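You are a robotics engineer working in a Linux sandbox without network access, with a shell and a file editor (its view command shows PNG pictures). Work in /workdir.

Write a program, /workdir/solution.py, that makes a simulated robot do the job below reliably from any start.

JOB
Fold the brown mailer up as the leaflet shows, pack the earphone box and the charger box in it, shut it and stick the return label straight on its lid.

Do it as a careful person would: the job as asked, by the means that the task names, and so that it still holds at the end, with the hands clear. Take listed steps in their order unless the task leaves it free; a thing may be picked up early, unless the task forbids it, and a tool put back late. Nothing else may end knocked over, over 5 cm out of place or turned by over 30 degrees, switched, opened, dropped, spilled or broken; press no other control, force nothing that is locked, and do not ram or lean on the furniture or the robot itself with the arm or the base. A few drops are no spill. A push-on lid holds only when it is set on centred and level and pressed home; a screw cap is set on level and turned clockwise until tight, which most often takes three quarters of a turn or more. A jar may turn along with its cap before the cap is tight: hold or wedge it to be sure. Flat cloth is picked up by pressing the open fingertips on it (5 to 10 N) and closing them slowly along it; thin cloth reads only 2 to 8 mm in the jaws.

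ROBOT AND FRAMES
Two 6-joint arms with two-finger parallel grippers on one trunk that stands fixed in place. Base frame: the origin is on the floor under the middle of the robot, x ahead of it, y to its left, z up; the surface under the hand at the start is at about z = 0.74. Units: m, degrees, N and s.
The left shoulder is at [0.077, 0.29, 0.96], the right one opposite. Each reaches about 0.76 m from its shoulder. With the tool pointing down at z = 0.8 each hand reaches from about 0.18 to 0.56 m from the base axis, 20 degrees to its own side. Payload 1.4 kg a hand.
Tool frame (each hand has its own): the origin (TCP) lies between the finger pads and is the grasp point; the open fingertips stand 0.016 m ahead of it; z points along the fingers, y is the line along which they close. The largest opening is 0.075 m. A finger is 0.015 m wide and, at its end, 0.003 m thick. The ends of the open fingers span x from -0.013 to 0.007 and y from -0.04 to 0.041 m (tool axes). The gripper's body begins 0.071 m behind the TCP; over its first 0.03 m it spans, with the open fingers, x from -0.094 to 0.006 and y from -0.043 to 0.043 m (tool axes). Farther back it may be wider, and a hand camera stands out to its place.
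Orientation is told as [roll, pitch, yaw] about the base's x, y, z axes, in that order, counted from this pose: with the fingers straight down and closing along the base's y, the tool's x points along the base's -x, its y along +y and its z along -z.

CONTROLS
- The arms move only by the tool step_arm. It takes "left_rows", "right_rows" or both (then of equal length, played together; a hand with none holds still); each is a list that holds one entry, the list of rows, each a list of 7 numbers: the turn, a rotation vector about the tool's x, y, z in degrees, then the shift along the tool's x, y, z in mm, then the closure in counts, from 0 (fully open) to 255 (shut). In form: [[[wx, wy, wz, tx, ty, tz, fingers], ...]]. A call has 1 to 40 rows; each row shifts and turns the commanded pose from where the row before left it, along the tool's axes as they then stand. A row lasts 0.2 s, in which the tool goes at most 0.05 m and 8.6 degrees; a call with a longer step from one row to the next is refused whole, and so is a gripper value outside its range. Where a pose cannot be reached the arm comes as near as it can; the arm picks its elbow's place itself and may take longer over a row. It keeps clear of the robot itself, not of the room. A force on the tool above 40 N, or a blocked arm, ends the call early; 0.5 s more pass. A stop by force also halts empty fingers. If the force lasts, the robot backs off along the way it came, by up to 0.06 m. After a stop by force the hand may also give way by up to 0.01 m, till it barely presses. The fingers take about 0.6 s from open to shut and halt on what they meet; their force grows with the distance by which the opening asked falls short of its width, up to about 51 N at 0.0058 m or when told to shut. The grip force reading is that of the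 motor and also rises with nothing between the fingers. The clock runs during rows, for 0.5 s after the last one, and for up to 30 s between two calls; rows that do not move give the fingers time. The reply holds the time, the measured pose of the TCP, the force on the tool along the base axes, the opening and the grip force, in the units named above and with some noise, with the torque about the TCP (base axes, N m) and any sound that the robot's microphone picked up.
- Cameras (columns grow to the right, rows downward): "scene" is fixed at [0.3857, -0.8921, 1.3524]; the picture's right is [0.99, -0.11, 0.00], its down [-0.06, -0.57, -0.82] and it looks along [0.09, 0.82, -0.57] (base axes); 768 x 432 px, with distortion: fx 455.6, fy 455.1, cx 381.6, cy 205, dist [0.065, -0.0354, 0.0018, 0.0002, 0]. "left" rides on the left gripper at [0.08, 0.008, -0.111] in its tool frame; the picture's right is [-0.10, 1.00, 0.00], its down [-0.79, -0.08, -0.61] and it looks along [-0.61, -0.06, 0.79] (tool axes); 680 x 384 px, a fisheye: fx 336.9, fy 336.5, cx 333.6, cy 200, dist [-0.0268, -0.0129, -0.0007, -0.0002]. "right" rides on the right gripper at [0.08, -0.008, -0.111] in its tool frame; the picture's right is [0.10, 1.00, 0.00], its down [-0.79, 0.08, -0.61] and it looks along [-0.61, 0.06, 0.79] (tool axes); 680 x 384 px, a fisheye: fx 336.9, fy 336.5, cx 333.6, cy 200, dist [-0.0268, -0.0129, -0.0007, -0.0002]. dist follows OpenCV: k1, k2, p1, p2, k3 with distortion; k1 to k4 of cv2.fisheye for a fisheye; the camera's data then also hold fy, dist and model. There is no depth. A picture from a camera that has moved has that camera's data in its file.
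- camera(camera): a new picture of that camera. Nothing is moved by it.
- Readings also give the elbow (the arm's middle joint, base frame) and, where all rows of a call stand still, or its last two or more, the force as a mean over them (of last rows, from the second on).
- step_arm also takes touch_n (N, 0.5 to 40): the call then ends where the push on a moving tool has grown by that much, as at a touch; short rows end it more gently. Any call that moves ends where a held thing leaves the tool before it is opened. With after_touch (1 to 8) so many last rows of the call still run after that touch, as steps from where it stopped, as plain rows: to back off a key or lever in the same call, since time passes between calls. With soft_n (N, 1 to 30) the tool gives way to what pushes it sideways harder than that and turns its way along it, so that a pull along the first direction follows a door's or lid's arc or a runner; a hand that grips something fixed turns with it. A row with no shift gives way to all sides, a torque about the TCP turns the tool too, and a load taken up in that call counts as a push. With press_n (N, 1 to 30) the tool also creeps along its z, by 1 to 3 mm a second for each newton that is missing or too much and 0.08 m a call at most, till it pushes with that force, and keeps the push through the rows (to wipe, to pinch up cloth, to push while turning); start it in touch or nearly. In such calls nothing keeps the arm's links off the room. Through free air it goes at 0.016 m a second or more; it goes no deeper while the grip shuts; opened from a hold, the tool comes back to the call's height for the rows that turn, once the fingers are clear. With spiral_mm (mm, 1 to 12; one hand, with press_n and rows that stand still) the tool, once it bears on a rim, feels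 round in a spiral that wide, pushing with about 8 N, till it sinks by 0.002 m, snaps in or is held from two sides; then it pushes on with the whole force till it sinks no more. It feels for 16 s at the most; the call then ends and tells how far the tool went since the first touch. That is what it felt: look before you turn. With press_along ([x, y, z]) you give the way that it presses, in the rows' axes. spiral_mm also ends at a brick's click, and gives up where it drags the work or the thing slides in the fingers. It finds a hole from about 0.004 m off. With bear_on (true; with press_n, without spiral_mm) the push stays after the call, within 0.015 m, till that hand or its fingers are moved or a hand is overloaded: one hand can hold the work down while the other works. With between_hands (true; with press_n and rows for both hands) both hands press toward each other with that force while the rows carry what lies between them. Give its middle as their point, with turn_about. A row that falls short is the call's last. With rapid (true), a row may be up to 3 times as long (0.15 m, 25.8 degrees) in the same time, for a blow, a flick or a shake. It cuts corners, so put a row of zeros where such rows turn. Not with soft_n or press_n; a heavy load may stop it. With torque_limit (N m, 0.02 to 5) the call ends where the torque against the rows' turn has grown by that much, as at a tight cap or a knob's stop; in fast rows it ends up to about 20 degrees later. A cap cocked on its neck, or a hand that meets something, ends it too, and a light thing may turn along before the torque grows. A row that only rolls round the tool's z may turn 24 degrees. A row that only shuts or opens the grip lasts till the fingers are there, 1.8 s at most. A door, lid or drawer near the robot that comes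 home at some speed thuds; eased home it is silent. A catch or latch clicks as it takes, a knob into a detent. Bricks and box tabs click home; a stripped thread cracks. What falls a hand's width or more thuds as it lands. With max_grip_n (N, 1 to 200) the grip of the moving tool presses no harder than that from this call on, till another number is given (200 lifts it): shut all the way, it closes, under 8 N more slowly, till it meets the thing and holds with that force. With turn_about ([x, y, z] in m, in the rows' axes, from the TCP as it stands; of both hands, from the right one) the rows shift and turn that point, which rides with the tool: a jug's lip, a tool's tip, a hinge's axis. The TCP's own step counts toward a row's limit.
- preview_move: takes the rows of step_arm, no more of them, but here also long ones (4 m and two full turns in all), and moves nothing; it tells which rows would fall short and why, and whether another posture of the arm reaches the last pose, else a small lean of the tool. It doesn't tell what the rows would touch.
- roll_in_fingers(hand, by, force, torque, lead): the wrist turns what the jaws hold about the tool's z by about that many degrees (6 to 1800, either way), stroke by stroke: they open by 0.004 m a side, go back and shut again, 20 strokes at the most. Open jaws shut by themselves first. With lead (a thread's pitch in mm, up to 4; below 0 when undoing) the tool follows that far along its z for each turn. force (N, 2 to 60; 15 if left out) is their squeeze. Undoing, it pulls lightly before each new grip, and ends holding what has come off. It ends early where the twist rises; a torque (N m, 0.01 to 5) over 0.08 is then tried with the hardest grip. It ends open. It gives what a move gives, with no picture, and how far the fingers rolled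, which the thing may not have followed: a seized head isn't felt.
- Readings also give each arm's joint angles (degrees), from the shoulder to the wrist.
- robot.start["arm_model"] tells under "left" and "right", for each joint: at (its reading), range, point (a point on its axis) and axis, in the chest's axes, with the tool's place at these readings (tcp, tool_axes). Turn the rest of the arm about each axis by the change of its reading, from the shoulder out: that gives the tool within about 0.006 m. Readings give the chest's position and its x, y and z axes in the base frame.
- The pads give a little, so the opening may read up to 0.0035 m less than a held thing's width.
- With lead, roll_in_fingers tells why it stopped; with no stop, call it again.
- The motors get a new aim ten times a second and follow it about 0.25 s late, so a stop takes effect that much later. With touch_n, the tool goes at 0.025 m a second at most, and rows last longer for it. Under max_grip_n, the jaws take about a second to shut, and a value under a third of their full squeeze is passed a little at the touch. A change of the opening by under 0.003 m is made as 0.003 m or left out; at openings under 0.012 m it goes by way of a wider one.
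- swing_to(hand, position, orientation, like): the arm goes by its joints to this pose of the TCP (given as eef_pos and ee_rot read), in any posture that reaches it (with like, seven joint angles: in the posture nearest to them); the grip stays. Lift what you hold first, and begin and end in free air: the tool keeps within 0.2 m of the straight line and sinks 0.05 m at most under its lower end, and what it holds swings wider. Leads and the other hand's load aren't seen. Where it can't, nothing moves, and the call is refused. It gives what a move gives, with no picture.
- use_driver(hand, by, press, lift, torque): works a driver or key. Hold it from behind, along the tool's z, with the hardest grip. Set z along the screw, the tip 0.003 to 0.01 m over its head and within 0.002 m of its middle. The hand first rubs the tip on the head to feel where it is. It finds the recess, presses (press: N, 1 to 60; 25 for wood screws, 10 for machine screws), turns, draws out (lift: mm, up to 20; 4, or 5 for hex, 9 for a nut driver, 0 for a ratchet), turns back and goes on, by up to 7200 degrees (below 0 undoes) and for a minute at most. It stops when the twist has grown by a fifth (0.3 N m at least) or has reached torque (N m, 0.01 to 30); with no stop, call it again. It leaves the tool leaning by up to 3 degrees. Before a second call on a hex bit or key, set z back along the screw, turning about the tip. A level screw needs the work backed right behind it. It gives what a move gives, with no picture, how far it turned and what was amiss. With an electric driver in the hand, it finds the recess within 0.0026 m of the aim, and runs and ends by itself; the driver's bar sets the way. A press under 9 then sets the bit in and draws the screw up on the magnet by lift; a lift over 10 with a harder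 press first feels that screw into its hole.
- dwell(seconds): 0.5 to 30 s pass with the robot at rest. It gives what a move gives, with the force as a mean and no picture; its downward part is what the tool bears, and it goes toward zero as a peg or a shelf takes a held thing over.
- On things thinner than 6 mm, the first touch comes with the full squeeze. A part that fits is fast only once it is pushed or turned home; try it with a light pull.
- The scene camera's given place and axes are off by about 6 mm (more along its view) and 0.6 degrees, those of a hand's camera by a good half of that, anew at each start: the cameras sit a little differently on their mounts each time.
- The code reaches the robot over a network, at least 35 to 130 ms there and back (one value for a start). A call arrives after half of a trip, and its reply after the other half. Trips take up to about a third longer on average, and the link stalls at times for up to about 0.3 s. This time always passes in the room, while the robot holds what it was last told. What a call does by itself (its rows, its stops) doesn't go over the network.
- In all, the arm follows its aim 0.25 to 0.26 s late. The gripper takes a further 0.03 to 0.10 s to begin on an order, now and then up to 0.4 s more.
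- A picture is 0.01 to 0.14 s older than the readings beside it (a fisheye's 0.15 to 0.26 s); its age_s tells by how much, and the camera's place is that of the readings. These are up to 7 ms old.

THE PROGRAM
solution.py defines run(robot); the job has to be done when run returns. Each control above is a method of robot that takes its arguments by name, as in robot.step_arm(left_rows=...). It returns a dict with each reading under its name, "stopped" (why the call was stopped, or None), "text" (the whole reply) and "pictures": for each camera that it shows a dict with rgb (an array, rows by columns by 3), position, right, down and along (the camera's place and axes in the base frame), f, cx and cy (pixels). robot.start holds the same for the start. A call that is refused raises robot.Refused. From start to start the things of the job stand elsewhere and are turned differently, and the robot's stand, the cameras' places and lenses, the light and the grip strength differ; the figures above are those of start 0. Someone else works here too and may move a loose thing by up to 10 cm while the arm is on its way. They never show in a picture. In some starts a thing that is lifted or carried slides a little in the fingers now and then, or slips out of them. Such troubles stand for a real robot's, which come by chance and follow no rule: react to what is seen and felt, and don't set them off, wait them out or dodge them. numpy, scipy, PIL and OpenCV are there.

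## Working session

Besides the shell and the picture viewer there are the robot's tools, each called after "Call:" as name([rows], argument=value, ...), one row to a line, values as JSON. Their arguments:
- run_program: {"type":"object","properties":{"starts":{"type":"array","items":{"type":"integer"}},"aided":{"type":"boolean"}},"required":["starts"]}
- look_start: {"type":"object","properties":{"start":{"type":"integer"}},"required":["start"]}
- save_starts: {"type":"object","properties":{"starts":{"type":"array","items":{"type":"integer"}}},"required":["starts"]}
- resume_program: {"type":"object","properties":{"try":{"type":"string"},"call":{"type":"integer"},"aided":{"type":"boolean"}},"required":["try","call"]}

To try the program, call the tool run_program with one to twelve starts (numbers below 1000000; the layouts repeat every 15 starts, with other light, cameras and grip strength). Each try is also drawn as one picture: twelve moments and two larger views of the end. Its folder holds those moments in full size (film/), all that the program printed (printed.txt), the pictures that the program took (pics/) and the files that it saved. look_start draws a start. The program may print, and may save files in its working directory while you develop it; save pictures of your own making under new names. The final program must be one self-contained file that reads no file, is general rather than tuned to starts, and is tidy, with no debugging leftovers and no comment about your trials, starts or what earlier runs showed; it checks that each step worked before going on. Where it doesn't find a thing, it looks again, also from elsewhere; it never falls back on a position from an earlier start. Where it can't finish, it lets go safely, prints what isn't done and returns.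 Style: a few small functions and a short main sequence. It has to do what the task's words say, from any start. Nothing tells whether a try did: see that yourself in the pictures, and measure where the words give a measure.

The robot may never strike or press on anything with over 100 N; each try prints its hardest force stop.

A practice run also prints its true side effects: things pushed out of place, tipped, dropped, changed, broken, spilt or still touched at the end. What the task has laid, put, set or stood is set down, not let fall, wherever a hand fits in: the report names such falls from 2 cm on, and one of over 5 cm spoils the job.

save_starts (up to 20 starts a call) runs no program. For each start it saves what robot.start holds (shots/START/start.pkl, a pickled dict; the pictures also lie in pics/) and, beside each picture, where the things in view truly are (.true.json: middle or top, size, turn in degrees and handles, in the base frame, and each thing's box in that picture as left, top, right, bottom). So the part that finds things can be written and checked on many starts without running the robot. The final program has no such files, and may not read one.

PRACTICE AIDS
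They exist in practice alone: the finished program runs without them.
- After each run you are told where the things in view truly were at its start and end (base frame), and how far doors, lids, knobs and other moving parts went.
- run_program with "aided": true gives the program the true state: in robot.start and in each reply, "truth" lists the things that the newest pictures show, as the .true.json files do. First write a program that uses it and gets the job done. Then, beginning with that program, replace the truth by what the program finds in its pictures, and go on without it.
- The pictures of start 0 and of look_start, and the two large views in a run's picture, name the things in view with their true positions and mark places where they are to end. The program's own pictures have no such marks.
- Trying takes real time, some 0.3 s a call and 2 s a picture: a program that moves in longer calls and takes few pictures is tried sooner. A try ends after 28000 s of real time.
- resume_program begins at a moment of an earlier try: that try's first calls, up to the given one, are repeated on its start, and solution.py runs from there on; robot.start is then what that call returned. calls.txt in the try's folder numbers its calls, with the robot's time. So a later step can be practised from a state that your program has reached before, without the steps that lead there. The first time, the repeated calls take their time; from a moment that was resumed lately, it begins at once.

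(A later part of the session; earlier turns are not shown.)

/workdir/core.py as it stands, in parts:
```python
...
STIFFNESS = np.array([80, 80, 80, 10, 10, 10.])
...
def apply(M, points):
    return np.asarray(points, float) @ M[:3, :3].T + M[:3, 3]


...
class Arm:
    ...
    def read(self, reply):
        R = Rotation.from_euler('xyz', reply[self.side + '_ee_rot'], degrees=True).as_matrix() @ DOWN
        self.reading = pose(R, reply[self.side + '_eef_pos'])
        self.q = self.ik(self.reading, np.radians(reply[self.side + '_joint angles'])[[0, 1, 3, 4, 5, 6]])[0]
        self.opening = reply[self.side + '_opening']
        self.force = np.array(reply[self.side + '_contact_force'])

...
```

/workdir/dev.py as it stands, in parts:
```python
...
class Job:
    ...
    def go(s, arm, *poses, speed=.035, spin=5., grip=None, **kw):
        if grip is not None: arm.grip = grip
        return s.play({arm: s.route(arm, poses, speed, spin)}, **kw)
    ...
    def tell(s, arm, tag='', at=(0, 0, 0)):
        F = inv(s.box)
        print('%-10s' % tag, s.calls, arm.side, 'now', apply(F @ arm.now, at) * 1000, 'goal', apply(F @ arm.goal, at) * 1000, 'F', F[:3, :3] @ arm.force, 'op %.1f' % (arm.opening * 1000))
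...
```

```bash
cd /workdir; ls; cat core.py
```

```text
__pycache__
cal.pkl
cal1.py
cal2.py
cal3.py
core.py
dev.py
geo.py
lib.py
mont.py
p.sh
pics
runs
shots
solution.py
start0
state
t.py
t2.py
t3.py
t4.py
t5.py
t6.py
t7.py
t8.py
vis.py
import cv2
import numpy as np
from scipy.optimize import least_squares
from scipy.spatial.transform import Rotation

TABLE = 0.74
CARD = 0.003
MM = 0.001
DOWN = np.diag([-1.0, 1.0, -1.0])
FRICTION = np.radians([.25, .68, .55, .35, .42, .36])
STIFFNESS = np.array([80, 80, 80, 10, 10, 10.])
SAG = np.radians([0, .05, .22, .45, .1, .1])


class Failed(Exception):
    pass


# ---------------------------------------------------------------- geometry

def turn(vector):
    return cv2.Rodrigues(np.asarray(vector, float))[0]


def turn_of(R):
    return Rotation.from_matrix(R[:3, :3]).as_rotvec()


def rx(deg):
    return turn([np.radians(deg), 0, 0])


def ry(deg):
    return turn([0, np.radians(deg), 0])


def rz(deg):
    return turn([0, 0, np.radians(deg)])


def pose(R=np.eye(3), p=(0, 0, 0)):
    M = np.eye(4)
    M[:3, :3], M[:3, 3] = R, p
    return M


def inv(M):
    return pose(M[:3, :3].T, -M[:3, :3].T @ M[:3, 3])


def apply(M, points):
    return np.asarray(points, float) @ M[:3, :3].T + M[:3, 3]


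def nudge(M, six):
    return M @ pose(turn(six[3:]), six[:3])


def blend(A, B, t):
    return pose(turn(turn_of(B @ inv(A)) * t) @ A[:3, :3], A[:3, 3] + (B[:3, 3] - A[:3, 3]) * t)


def unit(v):
    v = np.asarray(v, float)
    return v / np.linalg.norm(v, axis=-1, keepdims=True)


def frame(columns):
    U, _, V = np.linalg.svd(np.array(columns, float).T)
    return U @ V


def heading(M):
    return np.degrees(np.arctan2(M[1, 0], M[0, 0]))


def wrap(deg, period=360):
    return (deg + period / 2) % period - period / 2


# ---------------------------------------------------------------- arms

class Arm:
    """Kinematics of one arm, with the calibration from read to true joint angles."""

    def __init__(self, start, side):
        model, real = start['arm_model'][side], [0, 1, 3, 4, 5, 6]
        chest = np.array(start['chest position'])
        self.side = side
        self.sign = 1 if side == 'left' else -1
        self.q0 = np.radians(model['at'])[real]
        self.range = np.radians(model['range'])[real]
        self.points = np.array(model['point'])[real] + chest
        self.axes = unit(np.array(model['axis'])[real])
        self.tool = pose(frame(model['tool_axes']), model['tcp'] + chest)
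        self.offset = np.zeros(6)
        self.lead = np.zeros(6)
        self.push = np.zeros(3)
        self.grip = 0
        self.q = self.q0
        self.read(start)
        self.mount = inv(self.reading) @ camera_pose(start['pictures'][side])
        self.take_up()

    def chain(self, q):
        M, axes, points = np.eye(4), [], []
        for axis, point, angle in zip(self.axes, self.points, q - self.q0):
            axes.append(M[:3, :3] @ axis)
            points.append(apply(M, point))
            R = turn(axis * angle)
            M = M @ pose(R, point - R @ point)
        return M @ self.tool, np.array(axes), np.array(points)

    def fk(self, q):
        return self.chain(q)[0]

    def ik(self, M, q, margin=0.0):
        """Joint angles near q for the tool pose M, and the error that is left (m)."""
        weight = np.array([1, 1, 1, .15, .15, .15])
        for _ in range(40):
            F, axes, points = self.chain(q)
            error = np.r_[M[:3, 3] - F[:3, 3], turn_of(M @ inv(F))] * weight
            if np.linalg.norm(error) < 2e-5:
                break
            J = np.vstack([np.cross(axes, F[:3, 3] - points).T, axes.T]) * weight[:, None]
            step = np.linalg.solve(J.T @ J + 5e-5 * np.eye(6), J.T @ error)
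            step *= min(1, .5 / np.abs(step).max())
            q = np.clip(q + step, self.range[:, 0] + margin, self.range[:, 1] - margin)
        return q, np.linalg.norm(error)

    def bias(self, q):
        """True less read joint angles: the offsets, and the sag under the arm's own weight."""
        F, axes, p = self.chain(q)
        loads = [((p[1] + p[2]) / 2, 14, 2), ((p[2] + p[3]) / 2, 10, 3), (p[4], 4.5, 4), ((2 * p[5] + F[:3, 3]) / 3, 9, 6)]
        torque = sum((np.cross(at - p, [0, 0, -weight]) * axes).sum(1) * (np.arange(6) < n) for at, weight, n in loads)
        return self.offset + SAG * torque

    def read(self, reply):
        R = Rotation.from_euler('xyz', reply[self.side + '_ee_rot'], degrees=True).as_matrix() @ DOWN
        self.reading = pose(R, reply[self.side + '_eef_pos'])
        self.q = self.ik(self.reading, np.radians(reply[self.side + '_joint angles'])[[0, 1, 3, 4, 5, 6]])[0]
        self.opening = reply[self.side + '_opening']
        self.force = np.array(reply[self.side + '_contact_force'])

    def take_up(self):
        """Goes on from where the arm stands, when its commanded pose is not known."""
        self.aim, self.wanted, self.lead = self.reading, self.q, np.zeros(6)

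    @property
    def now(self):
        return self.fk(self.q + self.bias(self.q))

    @property
    def goal(self):
        return self.fk(self.wanted + self.bias(self.wanted))

    def reaches(self, M, margin=.06):
        return self.ik(M, self.wanted, margin + np.abs(self.offset))[1] < 5e-4

    def row(self, M):
        """The row that takes the tool to the true pose M; each joint is led by its friction."""
        bias = self.bias(self.wanted)
        q, error = self.ik(M, self.wanted + bias)
        q = np.clip(q - bias, self.range[:, 0] + .025, self.range[:, 1] - .025)
        self.lead = np.clip(self.lead + 4 * (q - self.wanted), -FRICTION, FRICTION)
        F, axes, points = self.chain(q)
        load = np.cross(axes, apply(F, (0, 0, .016)) - points) @ self.push / STIFFNESS
        aim = self.fk(q + self.lead + load)
        step = inv(self.aim) @ aim
        self.aim, self.wanted = aim, q
        return [*np.degrees(turn_of(step)).tolist(), *(step[:3, 3] / MM).tolist(), self.grip]


# ---------------------------------------------------------------- cameras

def camera_pose(picture):
    return pose(frame([picture['right'], picture['down'], picture['along']]), picture['position'])


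def project(picture, camera, points):
    x, y, z = apply(inv(camera), np.atleast_2d(points)).T
    k = picture['dist']
    if picture['model'] == 'fisheye':
        r = np.hypot(x, y) + 1e-12
        angle = np.arctan2(r, z)
        a2 = np.minimum(angle, 1.4) ** 2
        scale = angle * (1 + a2 * (k[0] + a2 * (k[1] + a2 * (k[2] + a2 * k[3])))) / r
        x, y = x * scale, y * scale
    else:
        x, y = x / np.maximum(z, 1e-3), y / np.maximum(z, 1e-3)
        r2 = np.minimum(x * x + y * y, 1.5)
        scale = 1 + r2 * (k[0] + r2 * (k[1] + r2 * k[4]))
        x, y = (x * scale + 2 * k[2] * x * y + k[3] * (r2 + 2 * x * x),
                y * scale + 2 * k[3] * x * y + k[2] * (r2 + 2 * y * y))
    return np.c_[picture['f'] * x + picture['cx'], picture['fy'] * y + picture['cy']]


def rays(picture, camera, pixels):
    K = np.array([[picture['f'], 0, picture['cx']], [0, picture['fy'], picture['cy']], [0, 0, 1]])
    undo = cv2.fisheye.undistortPoints if picture['model'] == 'fisheye' else cv2.undistortPoints
    xy = undo(np.asarray(pixels, float).reshape(-1, 1, 2), K, np.array(picture['dist'], float)).reshape(-1, 2)
    return unit(np.c_[xy, np.ones(len(xy))] @ camera[:3, :3].T)


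def on_level(picture, camera, pixels, z):
    v = rays(picture, camera, pixels)
    return camera[:3, 3] + v * ((z - camera[2, 3]) / v[:, 2:])


def sample(image, pixels):
    pixels = pixels.astype(np.float32)
    return cv2.remap(image, pixels[..., 0], pixels[..., 1], cv2.INTER_LINEAR, borderValue=(np.nan,) * 3)


def mount_shift(picture, arm):
    """How far the hand camera sits from its given place, from where the two fingertips show."""
    grey, zoom, tips = cv2.GaussianBlur(picture['rgb'].astype(np.float32).mean(2), (0, 0), .5), 6, []
    for side in (-1, 1):
        u, v = project(picture, arm.mount, [.0065, side * (arm.opening / 2 + MM), .015])[0].astype(int) - (35, 30)
        patch = cv2.resize(grey[v:v + 70, u:u + 70], None, fx=zoom, fy=zoom, interpolation=cv2.INTER_CUBIC)
        dark = patch < (np.percentile(patch, 3) + np.median(patch)) / 2
        _, labels, stats, _ = cv2.connectedComponentsWithStats(dark.astype(np.uint8))
        rows, columns = np.nonzero(labels == 1 + stats[1:, 4].argmax())
        top = np.array([columns[rows < rows.min() + 3 * zoom].mean(), rows.min()])
        tips.append((top + .5) / zoom - .5 + (u, v))
    a, b = rays(picture, arm.mount, tips)
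    depth = np.linalg.lstsq(np.c_[-a, b], [0, arm.opening + 2 * MM, 0], rcond=None)[0]
    return (.0065, 0, .015) - arm.mount[:3, 3] - (a * depth[0] + b * depth[1]) / 2
```

```bash
cd /workdir; cat dev.py; cat solution.py; cat vis.py; cat p.sh; cat mont.py
```

```text
# development helpers (never part of the final program)
import pickle, os, time
import numpy as np
from core import *
import vis
np.set_printoptions(precision=1, suppress=True, linewidth=170)
def things(r): return {t['name']: t for t in r.get('truth', [])}
_P,_N=vis.samples(vis.outline()); _P=np.c_[_P,np.full(len(_P),.003)]; _N=np.c_[_N,np.zeros(len(_N))]

class Job:
    def __init__(s, robot):
        s.robot = robot; s.left, s.right = Arm(robot.start, 'left'), Arm(robot.start, 'right'); s.reply = robot.start; s.calls = 0
    def call(s, name, **kw):
        r = getattr(s.robot, name)(**kw); s.calls += 1
        if 't' in r:
            s.reply = r; s.left.read(r); s.right.read(r)
            with open('trace.pkl', 'ab') as f: pickle.dump((s.calls, r['t'], [(a.q, a.wanted + a.lead, a.force, r[a.side + '_ft_torque'], a.now) for a in (s.left, s.right)]), f)
            odd = [l for l in r['text'].split('\n') if not l.startswith(('left_', 'right_', 'chest', 't:')) and 'allow' not in l]
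            if odd: print('  NOTE', s.calls, r['t'], odd)
        return r
    def play(s, paths, **kw):
        n = max(map(len, paths.values()))
        for k in range(0, n, 40):
            rows = {a.side + '_rows': [[a.row(p[min(i, len(p) - 1)]) for i in range(k, min(k + 40, n))]] for a, p in paths.items()}
            r = s.call('step_arm', **rows, **kw)
            short = [l for l in r['text'].split('\n') if 'out of reach' in l]
            if r['stopped'] or short:
                for a in paths: a.take_up()
                return False
        return True
    def route(s, arm, poses, speed=.035, spin=5.):
        out, A = [], arm.goal
        for B in poses:
            n = max(1, int(np.ceil(max(np.linalg.norm(B[:3, 3] - A[:3, 3]) / speed, np.degrees(np.linalg.norm(turn_of(B @ inv(A)))) / spin))))
            out += [blend(A, B, (i + 1) / n) for i in range(n)]; A = B
        return out
    def go(s, arm, *poses, speed=.035, spin=5., grip=None, **kw):
        if grip is not None: arm.grip = grip
        return s.play({arm: s.route(arm, poses, speed, spin)}, **kw)
    def both(s, l, r, speed=.035, spin=5.):
        return s.play({s.left: s.route(s.left, l, speed, spin), s.right: s.route(s.right, r, speed, spin)})
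    def picture(s, name):
        r = s.call('camera', camera=name); s.truth = things(r); return r['pictures'][name]
    def calibrate(s, arm, blank, views):
        seen, shifts = [], []
        for M in views:
            s.go(arm, M, M, M); p = s.picture(arm.side)
            X, n, e = vis.fit(p, inv(blank) @ arm.now @ arm.mount, _P, _N, reach=(40, 30, 30, 20, 12, 8, 5, 4, 4))
            shifts.append(mount_shift(p, arm))
            if n > 80 and e < .6: seen.append((arm.q, blank @ X))
        arm.mount[:3, 3] += np.median(shifts, 0); sag = [arm.bias(q) - arm.offset for q, _ in seen]
        def res(x):
            o = []
            for (q, C), g in zip(seen, sag):
                E = inv(C) @ arm.fk(q + g + x[:6]) @ nudge(arm.mount, x[6:])
                o += [*(apply(E, [0, 0, .2]) - [0, 0, .2]) * 1000, *np.degrees(turn_of(E)) * 3]
            return np.r_[o, x[:6] / .05, x[6:9] / .0007, x[9:] / .005]
        f = least_squares(res, np.zeros(12), loss='soft_l1'); arm.offset = f.x[:6]; arm.mount = nudge(arm.mount, f.x[6:])
        print('cal', arm.side, len(seen), np.degrees(arm.offset), np.median(shifts, 0) * 1000, 'rms', np.sqrt((f.fun[:-12] ** 2).mean()))
    def relook(s, arm):
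        s.go(arm, arm.goal); p = s.picture(arm.side); X0 = inv(s.box) @ arm.now @ arm.mount
        X, n, e = vis.fit(p, X0, _P, _N, reach=(20, 12, 8, 5, 4, 4)); g = arm.bias(arm.q); old = arm.now
        def res(x):
            E = inv(s.box @ X) @ arm.fk(arm.q + g + x) @ arm.mount
            return np.r_[(apply(E, [0, 0, .17]) - [0, 0, .17]) * 2000, np.degrees(turn_of(E)) * 4, x / .015]
        arm.offset = arm.offset + least_squares(res, np.zeros(6)).x
        print('relook', arm.side, n, round(e, 2), (arm.now - old)[:3, 3] * 1000)
    def errs(s, arm):
        M, ax, p = arm.chain(arm.q); J = np.vstack([np.cross(ax, M[:3, 3] - p).T, ax.T]); r = s.reply
        qa = arm.ik(arm.aim, arm.q)[0]
        print('   err', np.array2string(np.degrees(qa - arm.q), precision=2), 'tau', np.array2string(-J.T @ np.r_[r.get(arm.side + '_mean force', arm.force), r[arm.side + '_ft_torque']], precision=2), 'lead', np.sign(arm.lead))
    def at(s, R, p, point=(0, 0, .016)): return s.box @ pose(R, np.array(p) * MM - R @ np.array(point))
    def tell(s, arm, tag='', at=(0, 0, 0)):
        F = inv(s.box)
        print('%-10s' % tag, s.calls, arm.side, 'now', apply(F @ arm.now, at) * 1000, 'goal', apply(F @ arm.goal, at) * 1000, 'F', F[:3, :3] @ arm.force, 'op %.1f' % (arm.opening * 1000))
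    def angles(s, tag='', cams=('scene',)):
        T = {}
        for c in cams: s.picture(c); T.update(s.truth)
        m = T.get('brown mailer', {})
        short = lambda n: ''.join(w[0] for w in n.split()[2:])
        print('  ANG', tag, m.get('centre'), m.get('yaw'), m.get('tilt'), ' '.join('%s=%.0f' % (short(n), t['now']) for n, t in sorted(T.items()) if 'now' in t and abs(t['now']) > .6))
        return T
    def save(s, name):
        r = s.call('dwell', seconds=.5); robot = s.robot; s.robot = None; s.stage = name
        os.makedirs('/workdir/state', exist_ok=True)
        pickle.dump(s, open('/workdir/state/%s.pkl' % key(r), 'wb')); s.robot = robot
        print('CHECKPOINT', name, 'call', s.calls, 't', r['t'])
def key(r): return '%.1f_%.4f_%.4f' % (r['t'], r['left_eef_pos'][0], r['right_eef_pos'][1])
def begin(robot):
    if robot.start['t'] == 0: return Job(robot)
    import glob
    me = np.array(key(robot.start).split('_'), float)
    f = min(glob.glob('/workdir/state/*.pkl'), key=lambda f: np.abs((np.array(f.split('/')[-1][:-4].split('_'), float) - me) * [.01, 1, 1]).sum())
    print('resume', f, me); s = pickle.load(open(f, 'rb')); s.robot = robot; s.left.read(robot.start); s.right.read(robot.start)
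    for a in (s.left, s.right): a.__dict__.setdefault('push', np.zeros(3))
    return s
def look_at(arm, target, height, yaw, pitch=0):
    R = rz(yaw) @ ry(pitch) @ DOWN; d = R @ [-.45, 0, .89]
    return pose(R, np.array(target) - d * (height / -d[2]) - R @ arm.mount[:3, 3])
def aided_setup(s):
    m = things(s.robot.start)['brown mailer']; s.box = pose(rz(m['yaw']), [*m['centre'][:2], TABLE]); c = s.box[:3, 3]
    s.go(s.left, pose(rz(0) @ DOWN, [.28, .3, .96]))
    for arm in (s.right, s.left):
        g = -arm.sign
        s.calibrate(arm, s.box, [look_at(arm, c + [0, -g * .04, 0], .3, g * 10), look_at(arm, c + [0, -g * .03, 0], .22, g * 70, -15), look_at(arm, c + [.03, -g * .05, 0], .2, -g * 20, -10)])
        s.go(arm, pose(DOWN, [.3, -g * .3, .93]))
import sys; sys.path.insert(0,'/workdir')
from dev import *
def run(robot):
    s=begin(robot)
    L,R=s.left,s.right; B=s.at
    FWD=rz(90)@DOWN   # body toward the lid
    tip=(0,0,.016); X=s.box[:3,0]
    Lr=ry(-30)@DOWN
    s.go(L,B(Lr,(-50,0,40)),grip=0); s.relook(L); s.go(L,B(Lr,(-50,0,5)),speed=.012)
    L.push=np.array([0,0,-22]); s.go(L,L.goal,L.goal,L.goal); s.tell(L,'hold',tip)
    Rr=ry(25)@FWD; f=(0,-.0385,.016)
    s.go(R,B(Rr,(240,0,25),f),grip=0); s.relook(R)
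    s.go(R,B(Rr,(236,0,-1),f),speed=.008); s.tell(R,'down',f)
    s.go(R,B(Rr,(230,0,-1),f),speed=.008)
    R.push=-X*9; s.go(R,R.goal,R.goal);s.tell(R,'push',f)
    for p,F in [((229,0,10),9),((227,0,20),9),((224,0,32),8),((218,0,44),6),((208,0,56),5),((190,0,66),4),((170,0,70),3),((150,0,70),2),((130,0,66),2),((110,0,60),2),((90,0,55),2)]:
        R.push=-X*F
        s.go(R,B(Rr,p,f),speed=.006); s.tell(R,'arc',f); s.angles('',('right',))
    R.push=X*0
    s.go(R,B(Rr,(200,0,70),f),B(Rr,(260,0,100),f)); s.angles('free',('right','scene'))
    s.call('dwell',seconds=10); s.angles('10s',('right',))
    s.save('side')
from lib import *
HALF=[(0,-112.5),(7,-115.5),(10,-123),(90,-123),(90.5,-120.5),(116,-120),(141,-105.5),(141,-62.5),(138,-59.5),(93,-59.5),(93,-58),(160,-57.7),(160.5,-53.5),(230.5,-50.7),(230.5,-40),(233.5,-39),(233.5,-21),(230.5,-20),(230.5,20),(233.5,21),(233.5,39),(230.5,40),(230.5,50.7),(160.5,53.5),(160,57.7),(93,58),(93,59.5),(138,59.5),(141,62.5),(141,105.5),(116,120),(90.5,120.5),(84,127),(102,133.3),(122,150),(139,173),(139,206),(83,226),(82.5,234),(77,234),(77,275),(74,285),(67,292),(57,294.5),(0,294.5)]
def outline(half=HALF):
    h=np.array(half,float)/1000
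    return np.vstack([h,h[-2:0:-1]*[-1,1]])
def samples(poly,step=.005):
    P=[];N=[]
    for a,b in zip(poly,np.roll(poly,-1,0)):
        L=np.linalg.norm(b-a)
        if L<.008: continue
        n=max(1,int(L/step)); d=(b-a)/L
        for k in range(n):
            p=a+(b-a)*(k+.5)/n; nn=np.array([d[1],-d[0]])
            if cv2.pointPolygonTest(poly.astype(np.float32)*1000,tuple((p+nn*.005)*1000),False)<0: P.append(p);N.append(nn)
    return np.array(P),np.array(N)
ZN=.002
def warm(rgb):
    f=cv2.GaussianBlur(rgb.astype(np.float32),(0,0),.7)
    return (f[...,0]-f[...,2])/(f.sum(2)+15), f.sum(2)/3
def samp(im,uv): 
    return cv2.remap(im,uv[...,0].astype(np.float32),uv[...,1].astype(np.float32),cv2.INTER_LINEAR,borderValue=float('nan'))
def fit(c,X,P,N,reach=(30,20,12,8,5,4,4),prior=None):
    # X: camera pose in blank frame
    W,V=warm(c['rgb'])
    for R in reach:
        P=P.copy(); P[:,2]=np.where(((X[:3,3]-P)*N).sum(1)>0,ZN,.003)
        uv=project(c,P,X); n=project(c,P+N*.001,X)-uv
        t=project(c,P+np.cross(N,[0,0,1])*.001,X)-uv; t/=np.linalg.norm(t,axis=1,keepdims=True)
        n=n-t*(n*t).sum(1)[:,None]; n/=np.linalg.norm(n,axis=1,keepdims=True)
        s=np.arange(-R-3,R+3.01,.5)
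        G=uv[:,None]+n[:,None]*s[None,:,None]
        w=samp(W,G); v=samp(V,G)
        g=np.nan_to_num(w[:,4:-8]-w[:,8:-4])*(v[:,12:]>.5*v[:,:-12])*(w[:,:-12]>.04)*(w[:,12:]<.03)
        k=g.argmax(1); i=np.arange(len(P)); ok=(g[i,k]>.04)&(k>0)&(k<g.shape[1]-1)
        k=np.clip(k,1,g.shape[1]-2); a,b,d=g[i,k-1],g[i,k],g[i,k+1]
        off=s[6:-6][k]+.25*(a-d)/np.minimum(a-2*b+d,-1e-6)
        tgt=uv+n*off[:,None]
        for it in range(4):
            r=((project(c,P,X)-tgt)*n).sum(1)
            J=np.zeros((len(P),6))
            for j in range(6):
                e=np.zeros(6); e[j]=1e-5
                J[:,j]=(((project(c,P,X@T(rv(e[3:]),e[:3]))-tgt)*n).sum(1)-r)/1e-5
            wt=ok/(1+(r/max(.7,R/5))**2)
            D=np.diag([1/.02**2]*3+[1/.05**2]*3)*max(1,R/3)**2
            e=-np.linalg.solve(J.T@(J*wt[:,None])+D,J.T@(wt*r))
            X=X@T(rv(e[3:]),e[:3])
    fit.H=J.T@(J*wt[:,None]); fit.r=np.where(ok,r,np.nan); fit.P=P; fit.sc=np.linalg.norm(project(c,P+N*.001,X)-uv,axis=1)
    return X,ok.sum(),np.median(np.abs(r[ok]))

def tips(c,C,opening):
    """pixel places of both fingertips; C nominal camera pose in tool frame"""
    V=cv2.GaussianBlur(c['rgb'].astype(np.float32).mean(2),(0,0),.5); out=[]
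    for s in (-1,1):
        u0,v0=project(c,[.0065,s*(opening/2+.001),.015],C)[0]
        x0,y0=int(u0)-35,int(v0)-30; Z=6
        w=cv2.resize(V[y0:y0+70,x0:x0+70],None,fx=Z,fy=Z,interpolation=cv2.INTER_CUBIC)
        lo,hi=np.percentile(w,3),np.median(w)
        n,lab,st,_=cv2.connectedComponentsWithStats((w<(lo+hi)/2).astype(np.uint8))
        k=1+st[1:,4].argmax(); ys,xs=np.nonzero(lab==k)
        top=ys.min(); m=ys<top+3*Z
        out.append([x0+(xs[m].mean()+.5)/Z-.5,y0+(top+.5)/Z-.5])
    return np.array(out)
def tip_shift(c,C,opening):
    uv=tips(c,C,opening); v=rays(c,uv,C)
    sep=np.array([0,opening+.002,0])
    t=np.linalg.lstsq(np.c_[-v[0],v[1]],sep,rcond=None)[0]
    mid=C[:3,3]+(v[0]*t[0]+v[1]*t[1])/2
    return np.array([.0065,0,.015])-mid
#!/bin/bash
cat $(ls -d /workdir/runs/$1* | tail -1)/printed.txt
import sys,cv2,numpy as np,glob
# usage: mont.py run cols scale [patterns...]
run=sorted(glob.glob('/workdir/runs/'+sys.argv[1]+'*'))[-1]; cols=int(sys.argv[2]); sc=float(sys.argv[3]); ims=[]
for pat in sys.argv[4:]:
    crop=None
    if ':' in pat: pat,c=pat.split(':'); crop=list(map(int,c.split(',')))
    sl=slice(None)
    if '@' in pat: pat,c=pat.split('@'); sl=slice(*[int(x) if x else None for x in c.split('~')])
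    for f in sorted(glob.glob(run+'/'+('' if '/' in pat else 'pics/')+pat+'.png'))[sl]:
        im=cv2.imread(f)
        if crop: im=im[crop[1]:crop[3],crop[0]:crop[2]]
        im=cv2.resize((255*(im/255.)**.7).astype(np.uint8),None,fx=sc,fy=sc,interpolation=cv2.INTER_CUBIC if sc>1 else cv2.INTER_AREA)
        cv2.putText(im,f.split('/')[-1][:-4],(3,14),0,.5,(0,255,255),1); ims.append(im)
H=max(i.shape[0] for i in ims); W=max(i.shape[1] for i in ims)
ims=[np.pad(i,((0,H-i.shape[0]),(0,W-i.shape[1]),(0,0))) for i in ims]
while len(ims)%cols: ims.append(np.zeros_like(ims[0]))
cv2.imwrite('/workdir/pics/a.png',np.vstack([np.hstack(ims[i:i+cols]) for i in range(0,len(ims),cols)]))
```

View /workdir/start0/pics/000_scene.png

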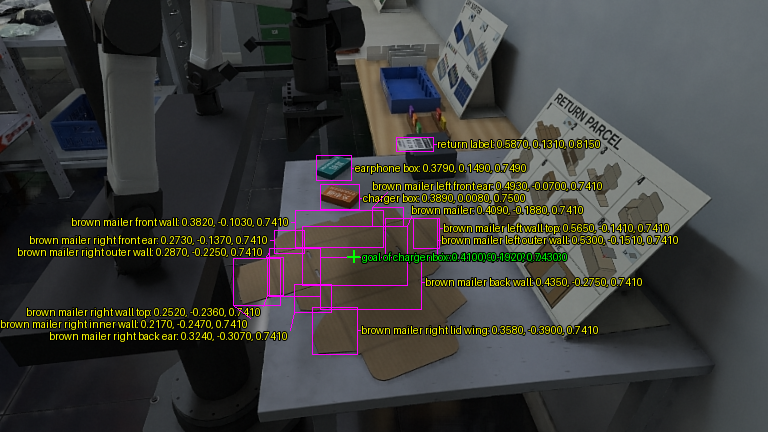

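```bash
cd /workdir; ls pics runs runs/011* runs/011*/* | head -100; cat shots/0/pics/*scene.true.json | head -120
```

```text
runs/011_start4/calls.txt
runs/011_start4/film.png
runs/011_start4/printed.txt
runs/011_start4/solution.py
runs/011_start4/trace.pkl

pics:
a.png
leaf12.png
leaf4.png
m0.png
m1.png
m2.png

runs:
002_start8
003_start8
004_start8
005_start13
005_start4
005_start8
006_start4
007_start4
008_start4
009_start4
010_start4
011_start4

runs/011_start4:
calls.txt
film
film.png
pics
printed.txt
solution.py
trace.pkl

runs/011_start4/film:
00_30s.png
01_30s.png
02_30s.png
03_35s.png
04_35s.png
05_35s.png
06_35s.png
07_35s.png
08_35s.png
09_37s.png
10_37s.png
11_37s.png

runs/011_start4/pics:
026_left.json
026_left.png
{"time_s": 0.0, "things": [{"name": "brown mailer", "centre": [0.409, -0.188, 0.741], "size": [0.186, 0.113, 0.003], "yaw": -163.0, "tilt": 0, "foot_top_z": [0.74, 0.743], "box": [302, 226, 407, 285]}, {"name": "earphone box", "centre": [0.379, 0.149, 0.749], "size": [0.088, 0.05, 0.018], "yaw": -128.0, "tilt": 0, "foot_top_z": [0.74, 0.758], "box": [316, 155, 351, 180]}, {"name": "brown mailer inside", "top": [0.41, -0.192, 0.743], "size": [0.142, 0.086], "yaw": -163.0}, {"name": "charger box", "centre": [0.389, 0.008, 0.75], "size": [0.08, 0.046, 0.02], "yaw": 146.0, "tilt": 0, "foot_top_z": [0.74, 0.76], "box": [320, 184, 359, 209]}, {"name": "return label", "centre": [0.587, 0.131, 0.815], "size": [0.06, 0.085, 0.0], "yaw": -89.0, "tilt": 0, "foot_top_z": [0.814, 0.816], "box": [396, 137, 433, 151]}, {"name": "brown mailer right front ear", "centre": [0.273, -0.137, 0.741], "handles": [[0.255, -0.147, 0.741]], "moves": "turns", "axis": [-0.29, 0.96, 0.0], "pivot": [0.296, -0.128, 0.741], "now": -0.0, "shut_open": [90.0, 0.0], "box": [274,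 230, 304, 253]}, {"name": "brown mailer front wall", "centre": [0.382, -0.103, 0.741], "moves": "turns", "axis": [0.96, 0.29, 0.0], "pivot": [0.392, -0.134, 0.741], "now": 0.0, "shut_open": [90.0, 0.0], "box": [295, 210, 383, 247]}, {"name": "brown mailer right outer wall", "centre": [0.287, -0.225, 0.741], "moves": "turns", "axis": [-0.29, 0.96, 0.0], "pivot": [0.319, -0.216, 0.741], "now": -0.0, "shut_open": [90.0, 0.0], "box": [269, 248, 320, 296]}, {"name": "brown mailer right wall top", "centre": [0.252, -0.236, 0.741], "moves": "turns", "axis": [-0.29, 0.96, 0.0], "pivot": [0.255, -0.235, 0.741], "now": -0.0, "shut_open": [90.0, 0.0], "box": [267, 257, 283, 295]}, {"name": "brown mailer right inner wall", "centre": [0.217, -0.247, 0.741], "handles": [[0.193, -0.254, 0.741]], "moves": "turns", "axis": [-0.29, 0.96, 0.0], "pivot": [0.249, -0.237, 0.741], "now": -0.0, "shut_open": [90.0, 0.0], "box": [233, 258, 280, 305]}, {"name": "brown mailer right back ear", "centre": [0.324, -0.307, 0.741], "handles": [[0.305, -0.309, 0.741]], "moves": "turns", "axis": [-0.29, 0.96, 0.0], "pivot": [0.349, -0.301, 0.741], "now": 0.0, "shut_open": [90.0, 0.0], "box": [294, 284, 331, 312]}, {"name": "brown mailer back wall", "centre": [0.435, -0.275, 0.741], "moves": "turns", "axis": [-0.96, -0.29, 0.0], "pivot": [0.425, -0.242, 0.741], "now": -0.0, "shut_open": [90.0, 0.0], "box": [320, 257, 421, 309]}, {"name": "brown mailer left front ear", "centre": [0.493, -0.07, 0.741], "handles": [[0.512, -0.068, 0.741]], "moves": "turns", "axis": [0.29, -0.96, 0.0], "pivot": [0.468, -0.075, 0.741], "now": -0.0, "shut_open": [90.0, 0.0], "box": [372, 207, 403, 226]}, {"name": "brown mailer left outer wall", "centre": [0.53, -0.151, 0.741], "moves": "turns", "axis": [0.29, -0.96, 0.0], "pivot":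 [0.498, -0.161, 0.741], "now": -0.0, "shut_open": [90.0, 0.0], "box": [385, 218, 437, 257]}, {"name": "brown mailer right lid wing", "centre": [0.358, -0.39, 0.741], "handles": [[0.338, -0.408, 0.741]], "moves": "turns", "axis": [-0.29, 0.96, 0.0], "pivot": [0.382, -0.381, 0.741], "now": 0.0, "shut_open": [90.0, 0.0], "box": [312, 307, 357, 354]}, {"name": "brown mailer left wall top", "centre": [0.565, -0.141, 0.741], "moves": "turns", "axis": [0.29, -0.96, 0.0], "pivot": [0.562, -0.142, 0.741], "now": 0.0, "shut_open": [90.0, 0.0], "box": [413, 218, 439, 248]}]}
```

View /workdir/pics/leaf12.png

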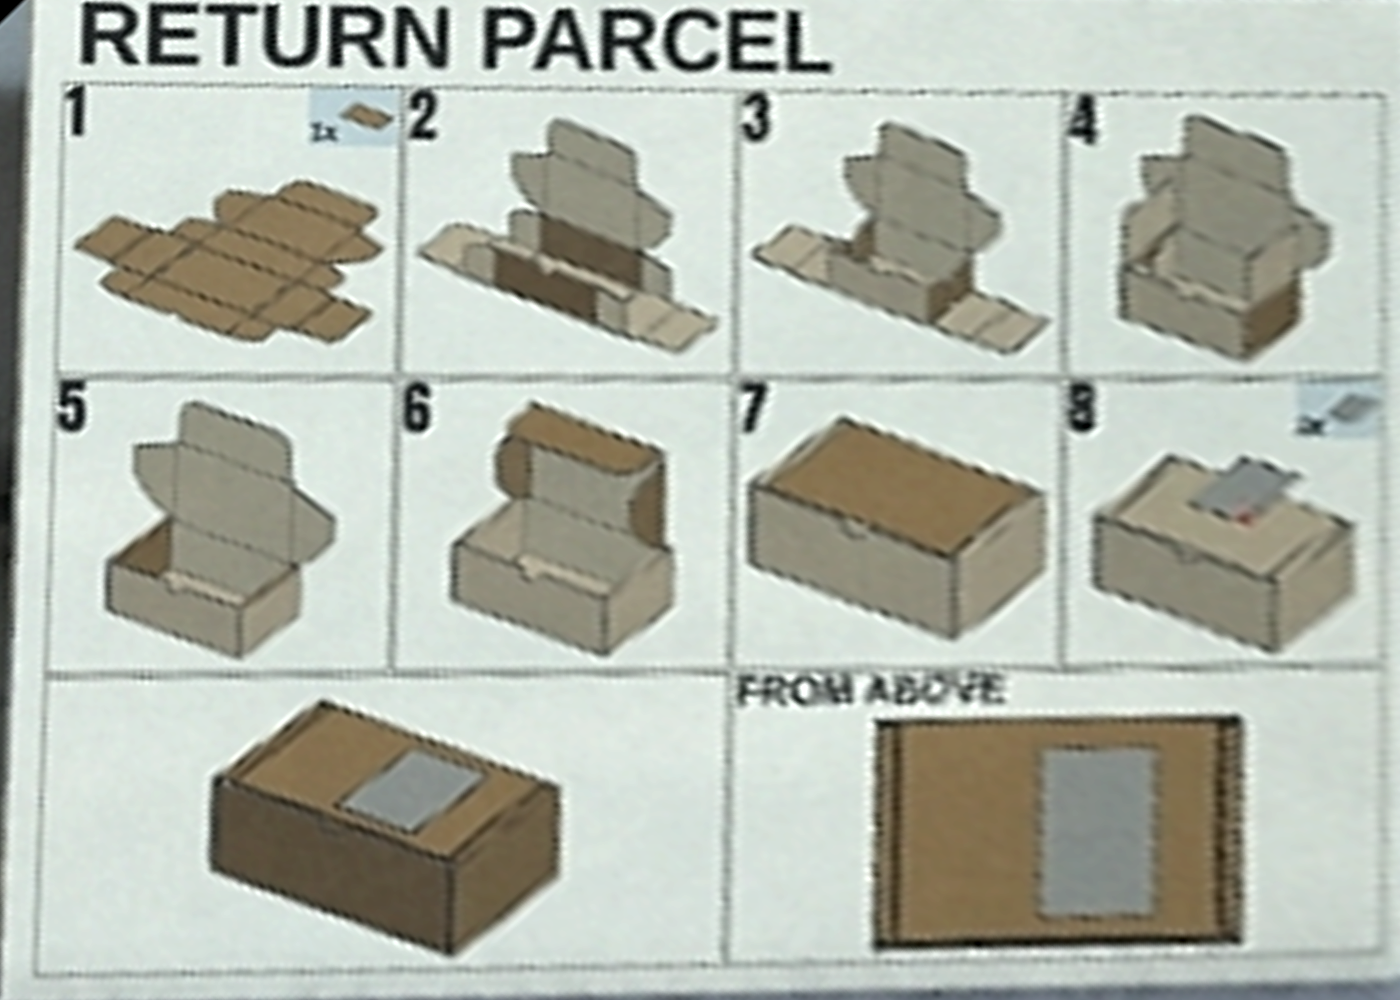

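View /workdir/runs/010_start4/film.png

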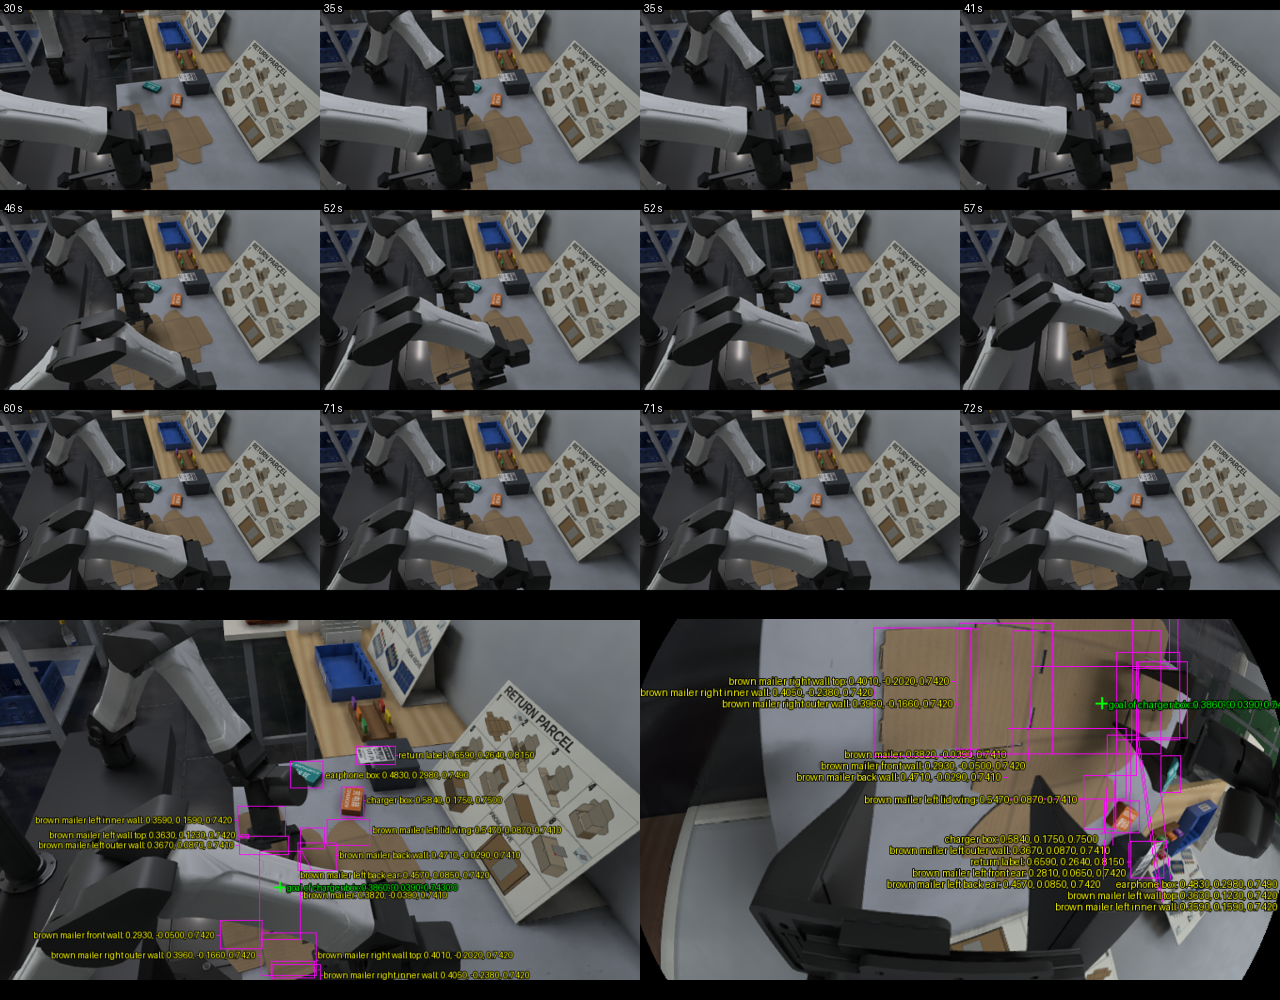

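```bash
cd /workdir; python3 - <<'E'
import re
s=open('core.py').read()
s=s.replace("        self.push = np.zeros(3)\n","        self.push = self.pushing = np.zeros(3)\n")
s=s.replace("""        load = np.cross(axes, apply(F, (0, 0, .016)) - points) @ self.push / STIFFNESS
""","""        change = self.push - self.pushing
        self.pushing = self.pushing + change * min(1, 4 / (np.linalg.norm(change) + 1e-9))
        load = np.cross(axes, apply(F, (0, 0, .016)) - points) @ self.pushing / STIFFNESS
""")
s=s.replace("self.aim, self.wanted, self.lead = self.reading, self.q, np.zeros(6)","self.aim, self.wanted, self.lead, self.pushing = self.reading, self.q, np.zeros(6), np.zeros(3)")
open('core.py','w').write(s)
s=open('dev.py').read()
s=s.replace("a.__dict__.setdefault('push', np.zeros(3))","a.__dict__.setdefault('push', np.zeros(3)); a.__dict__.setdefault('pushing', np.zeros(3))")
open('dev.py','w').write(s)
s=open('solution.py').read()
s=s.replace("s.go(L,L.goal,L.goal,L.goal); s.tell(L,'hold',tip)","s.go(L,*[L.goal]*7); s.tell(L,'hold',tip)").replace("s.go(R,R.goal,R.goal);","s.go(R,*[R.goal]*3);")
open('solution.py','w').write(s)
E
```

```text
(no output)
```

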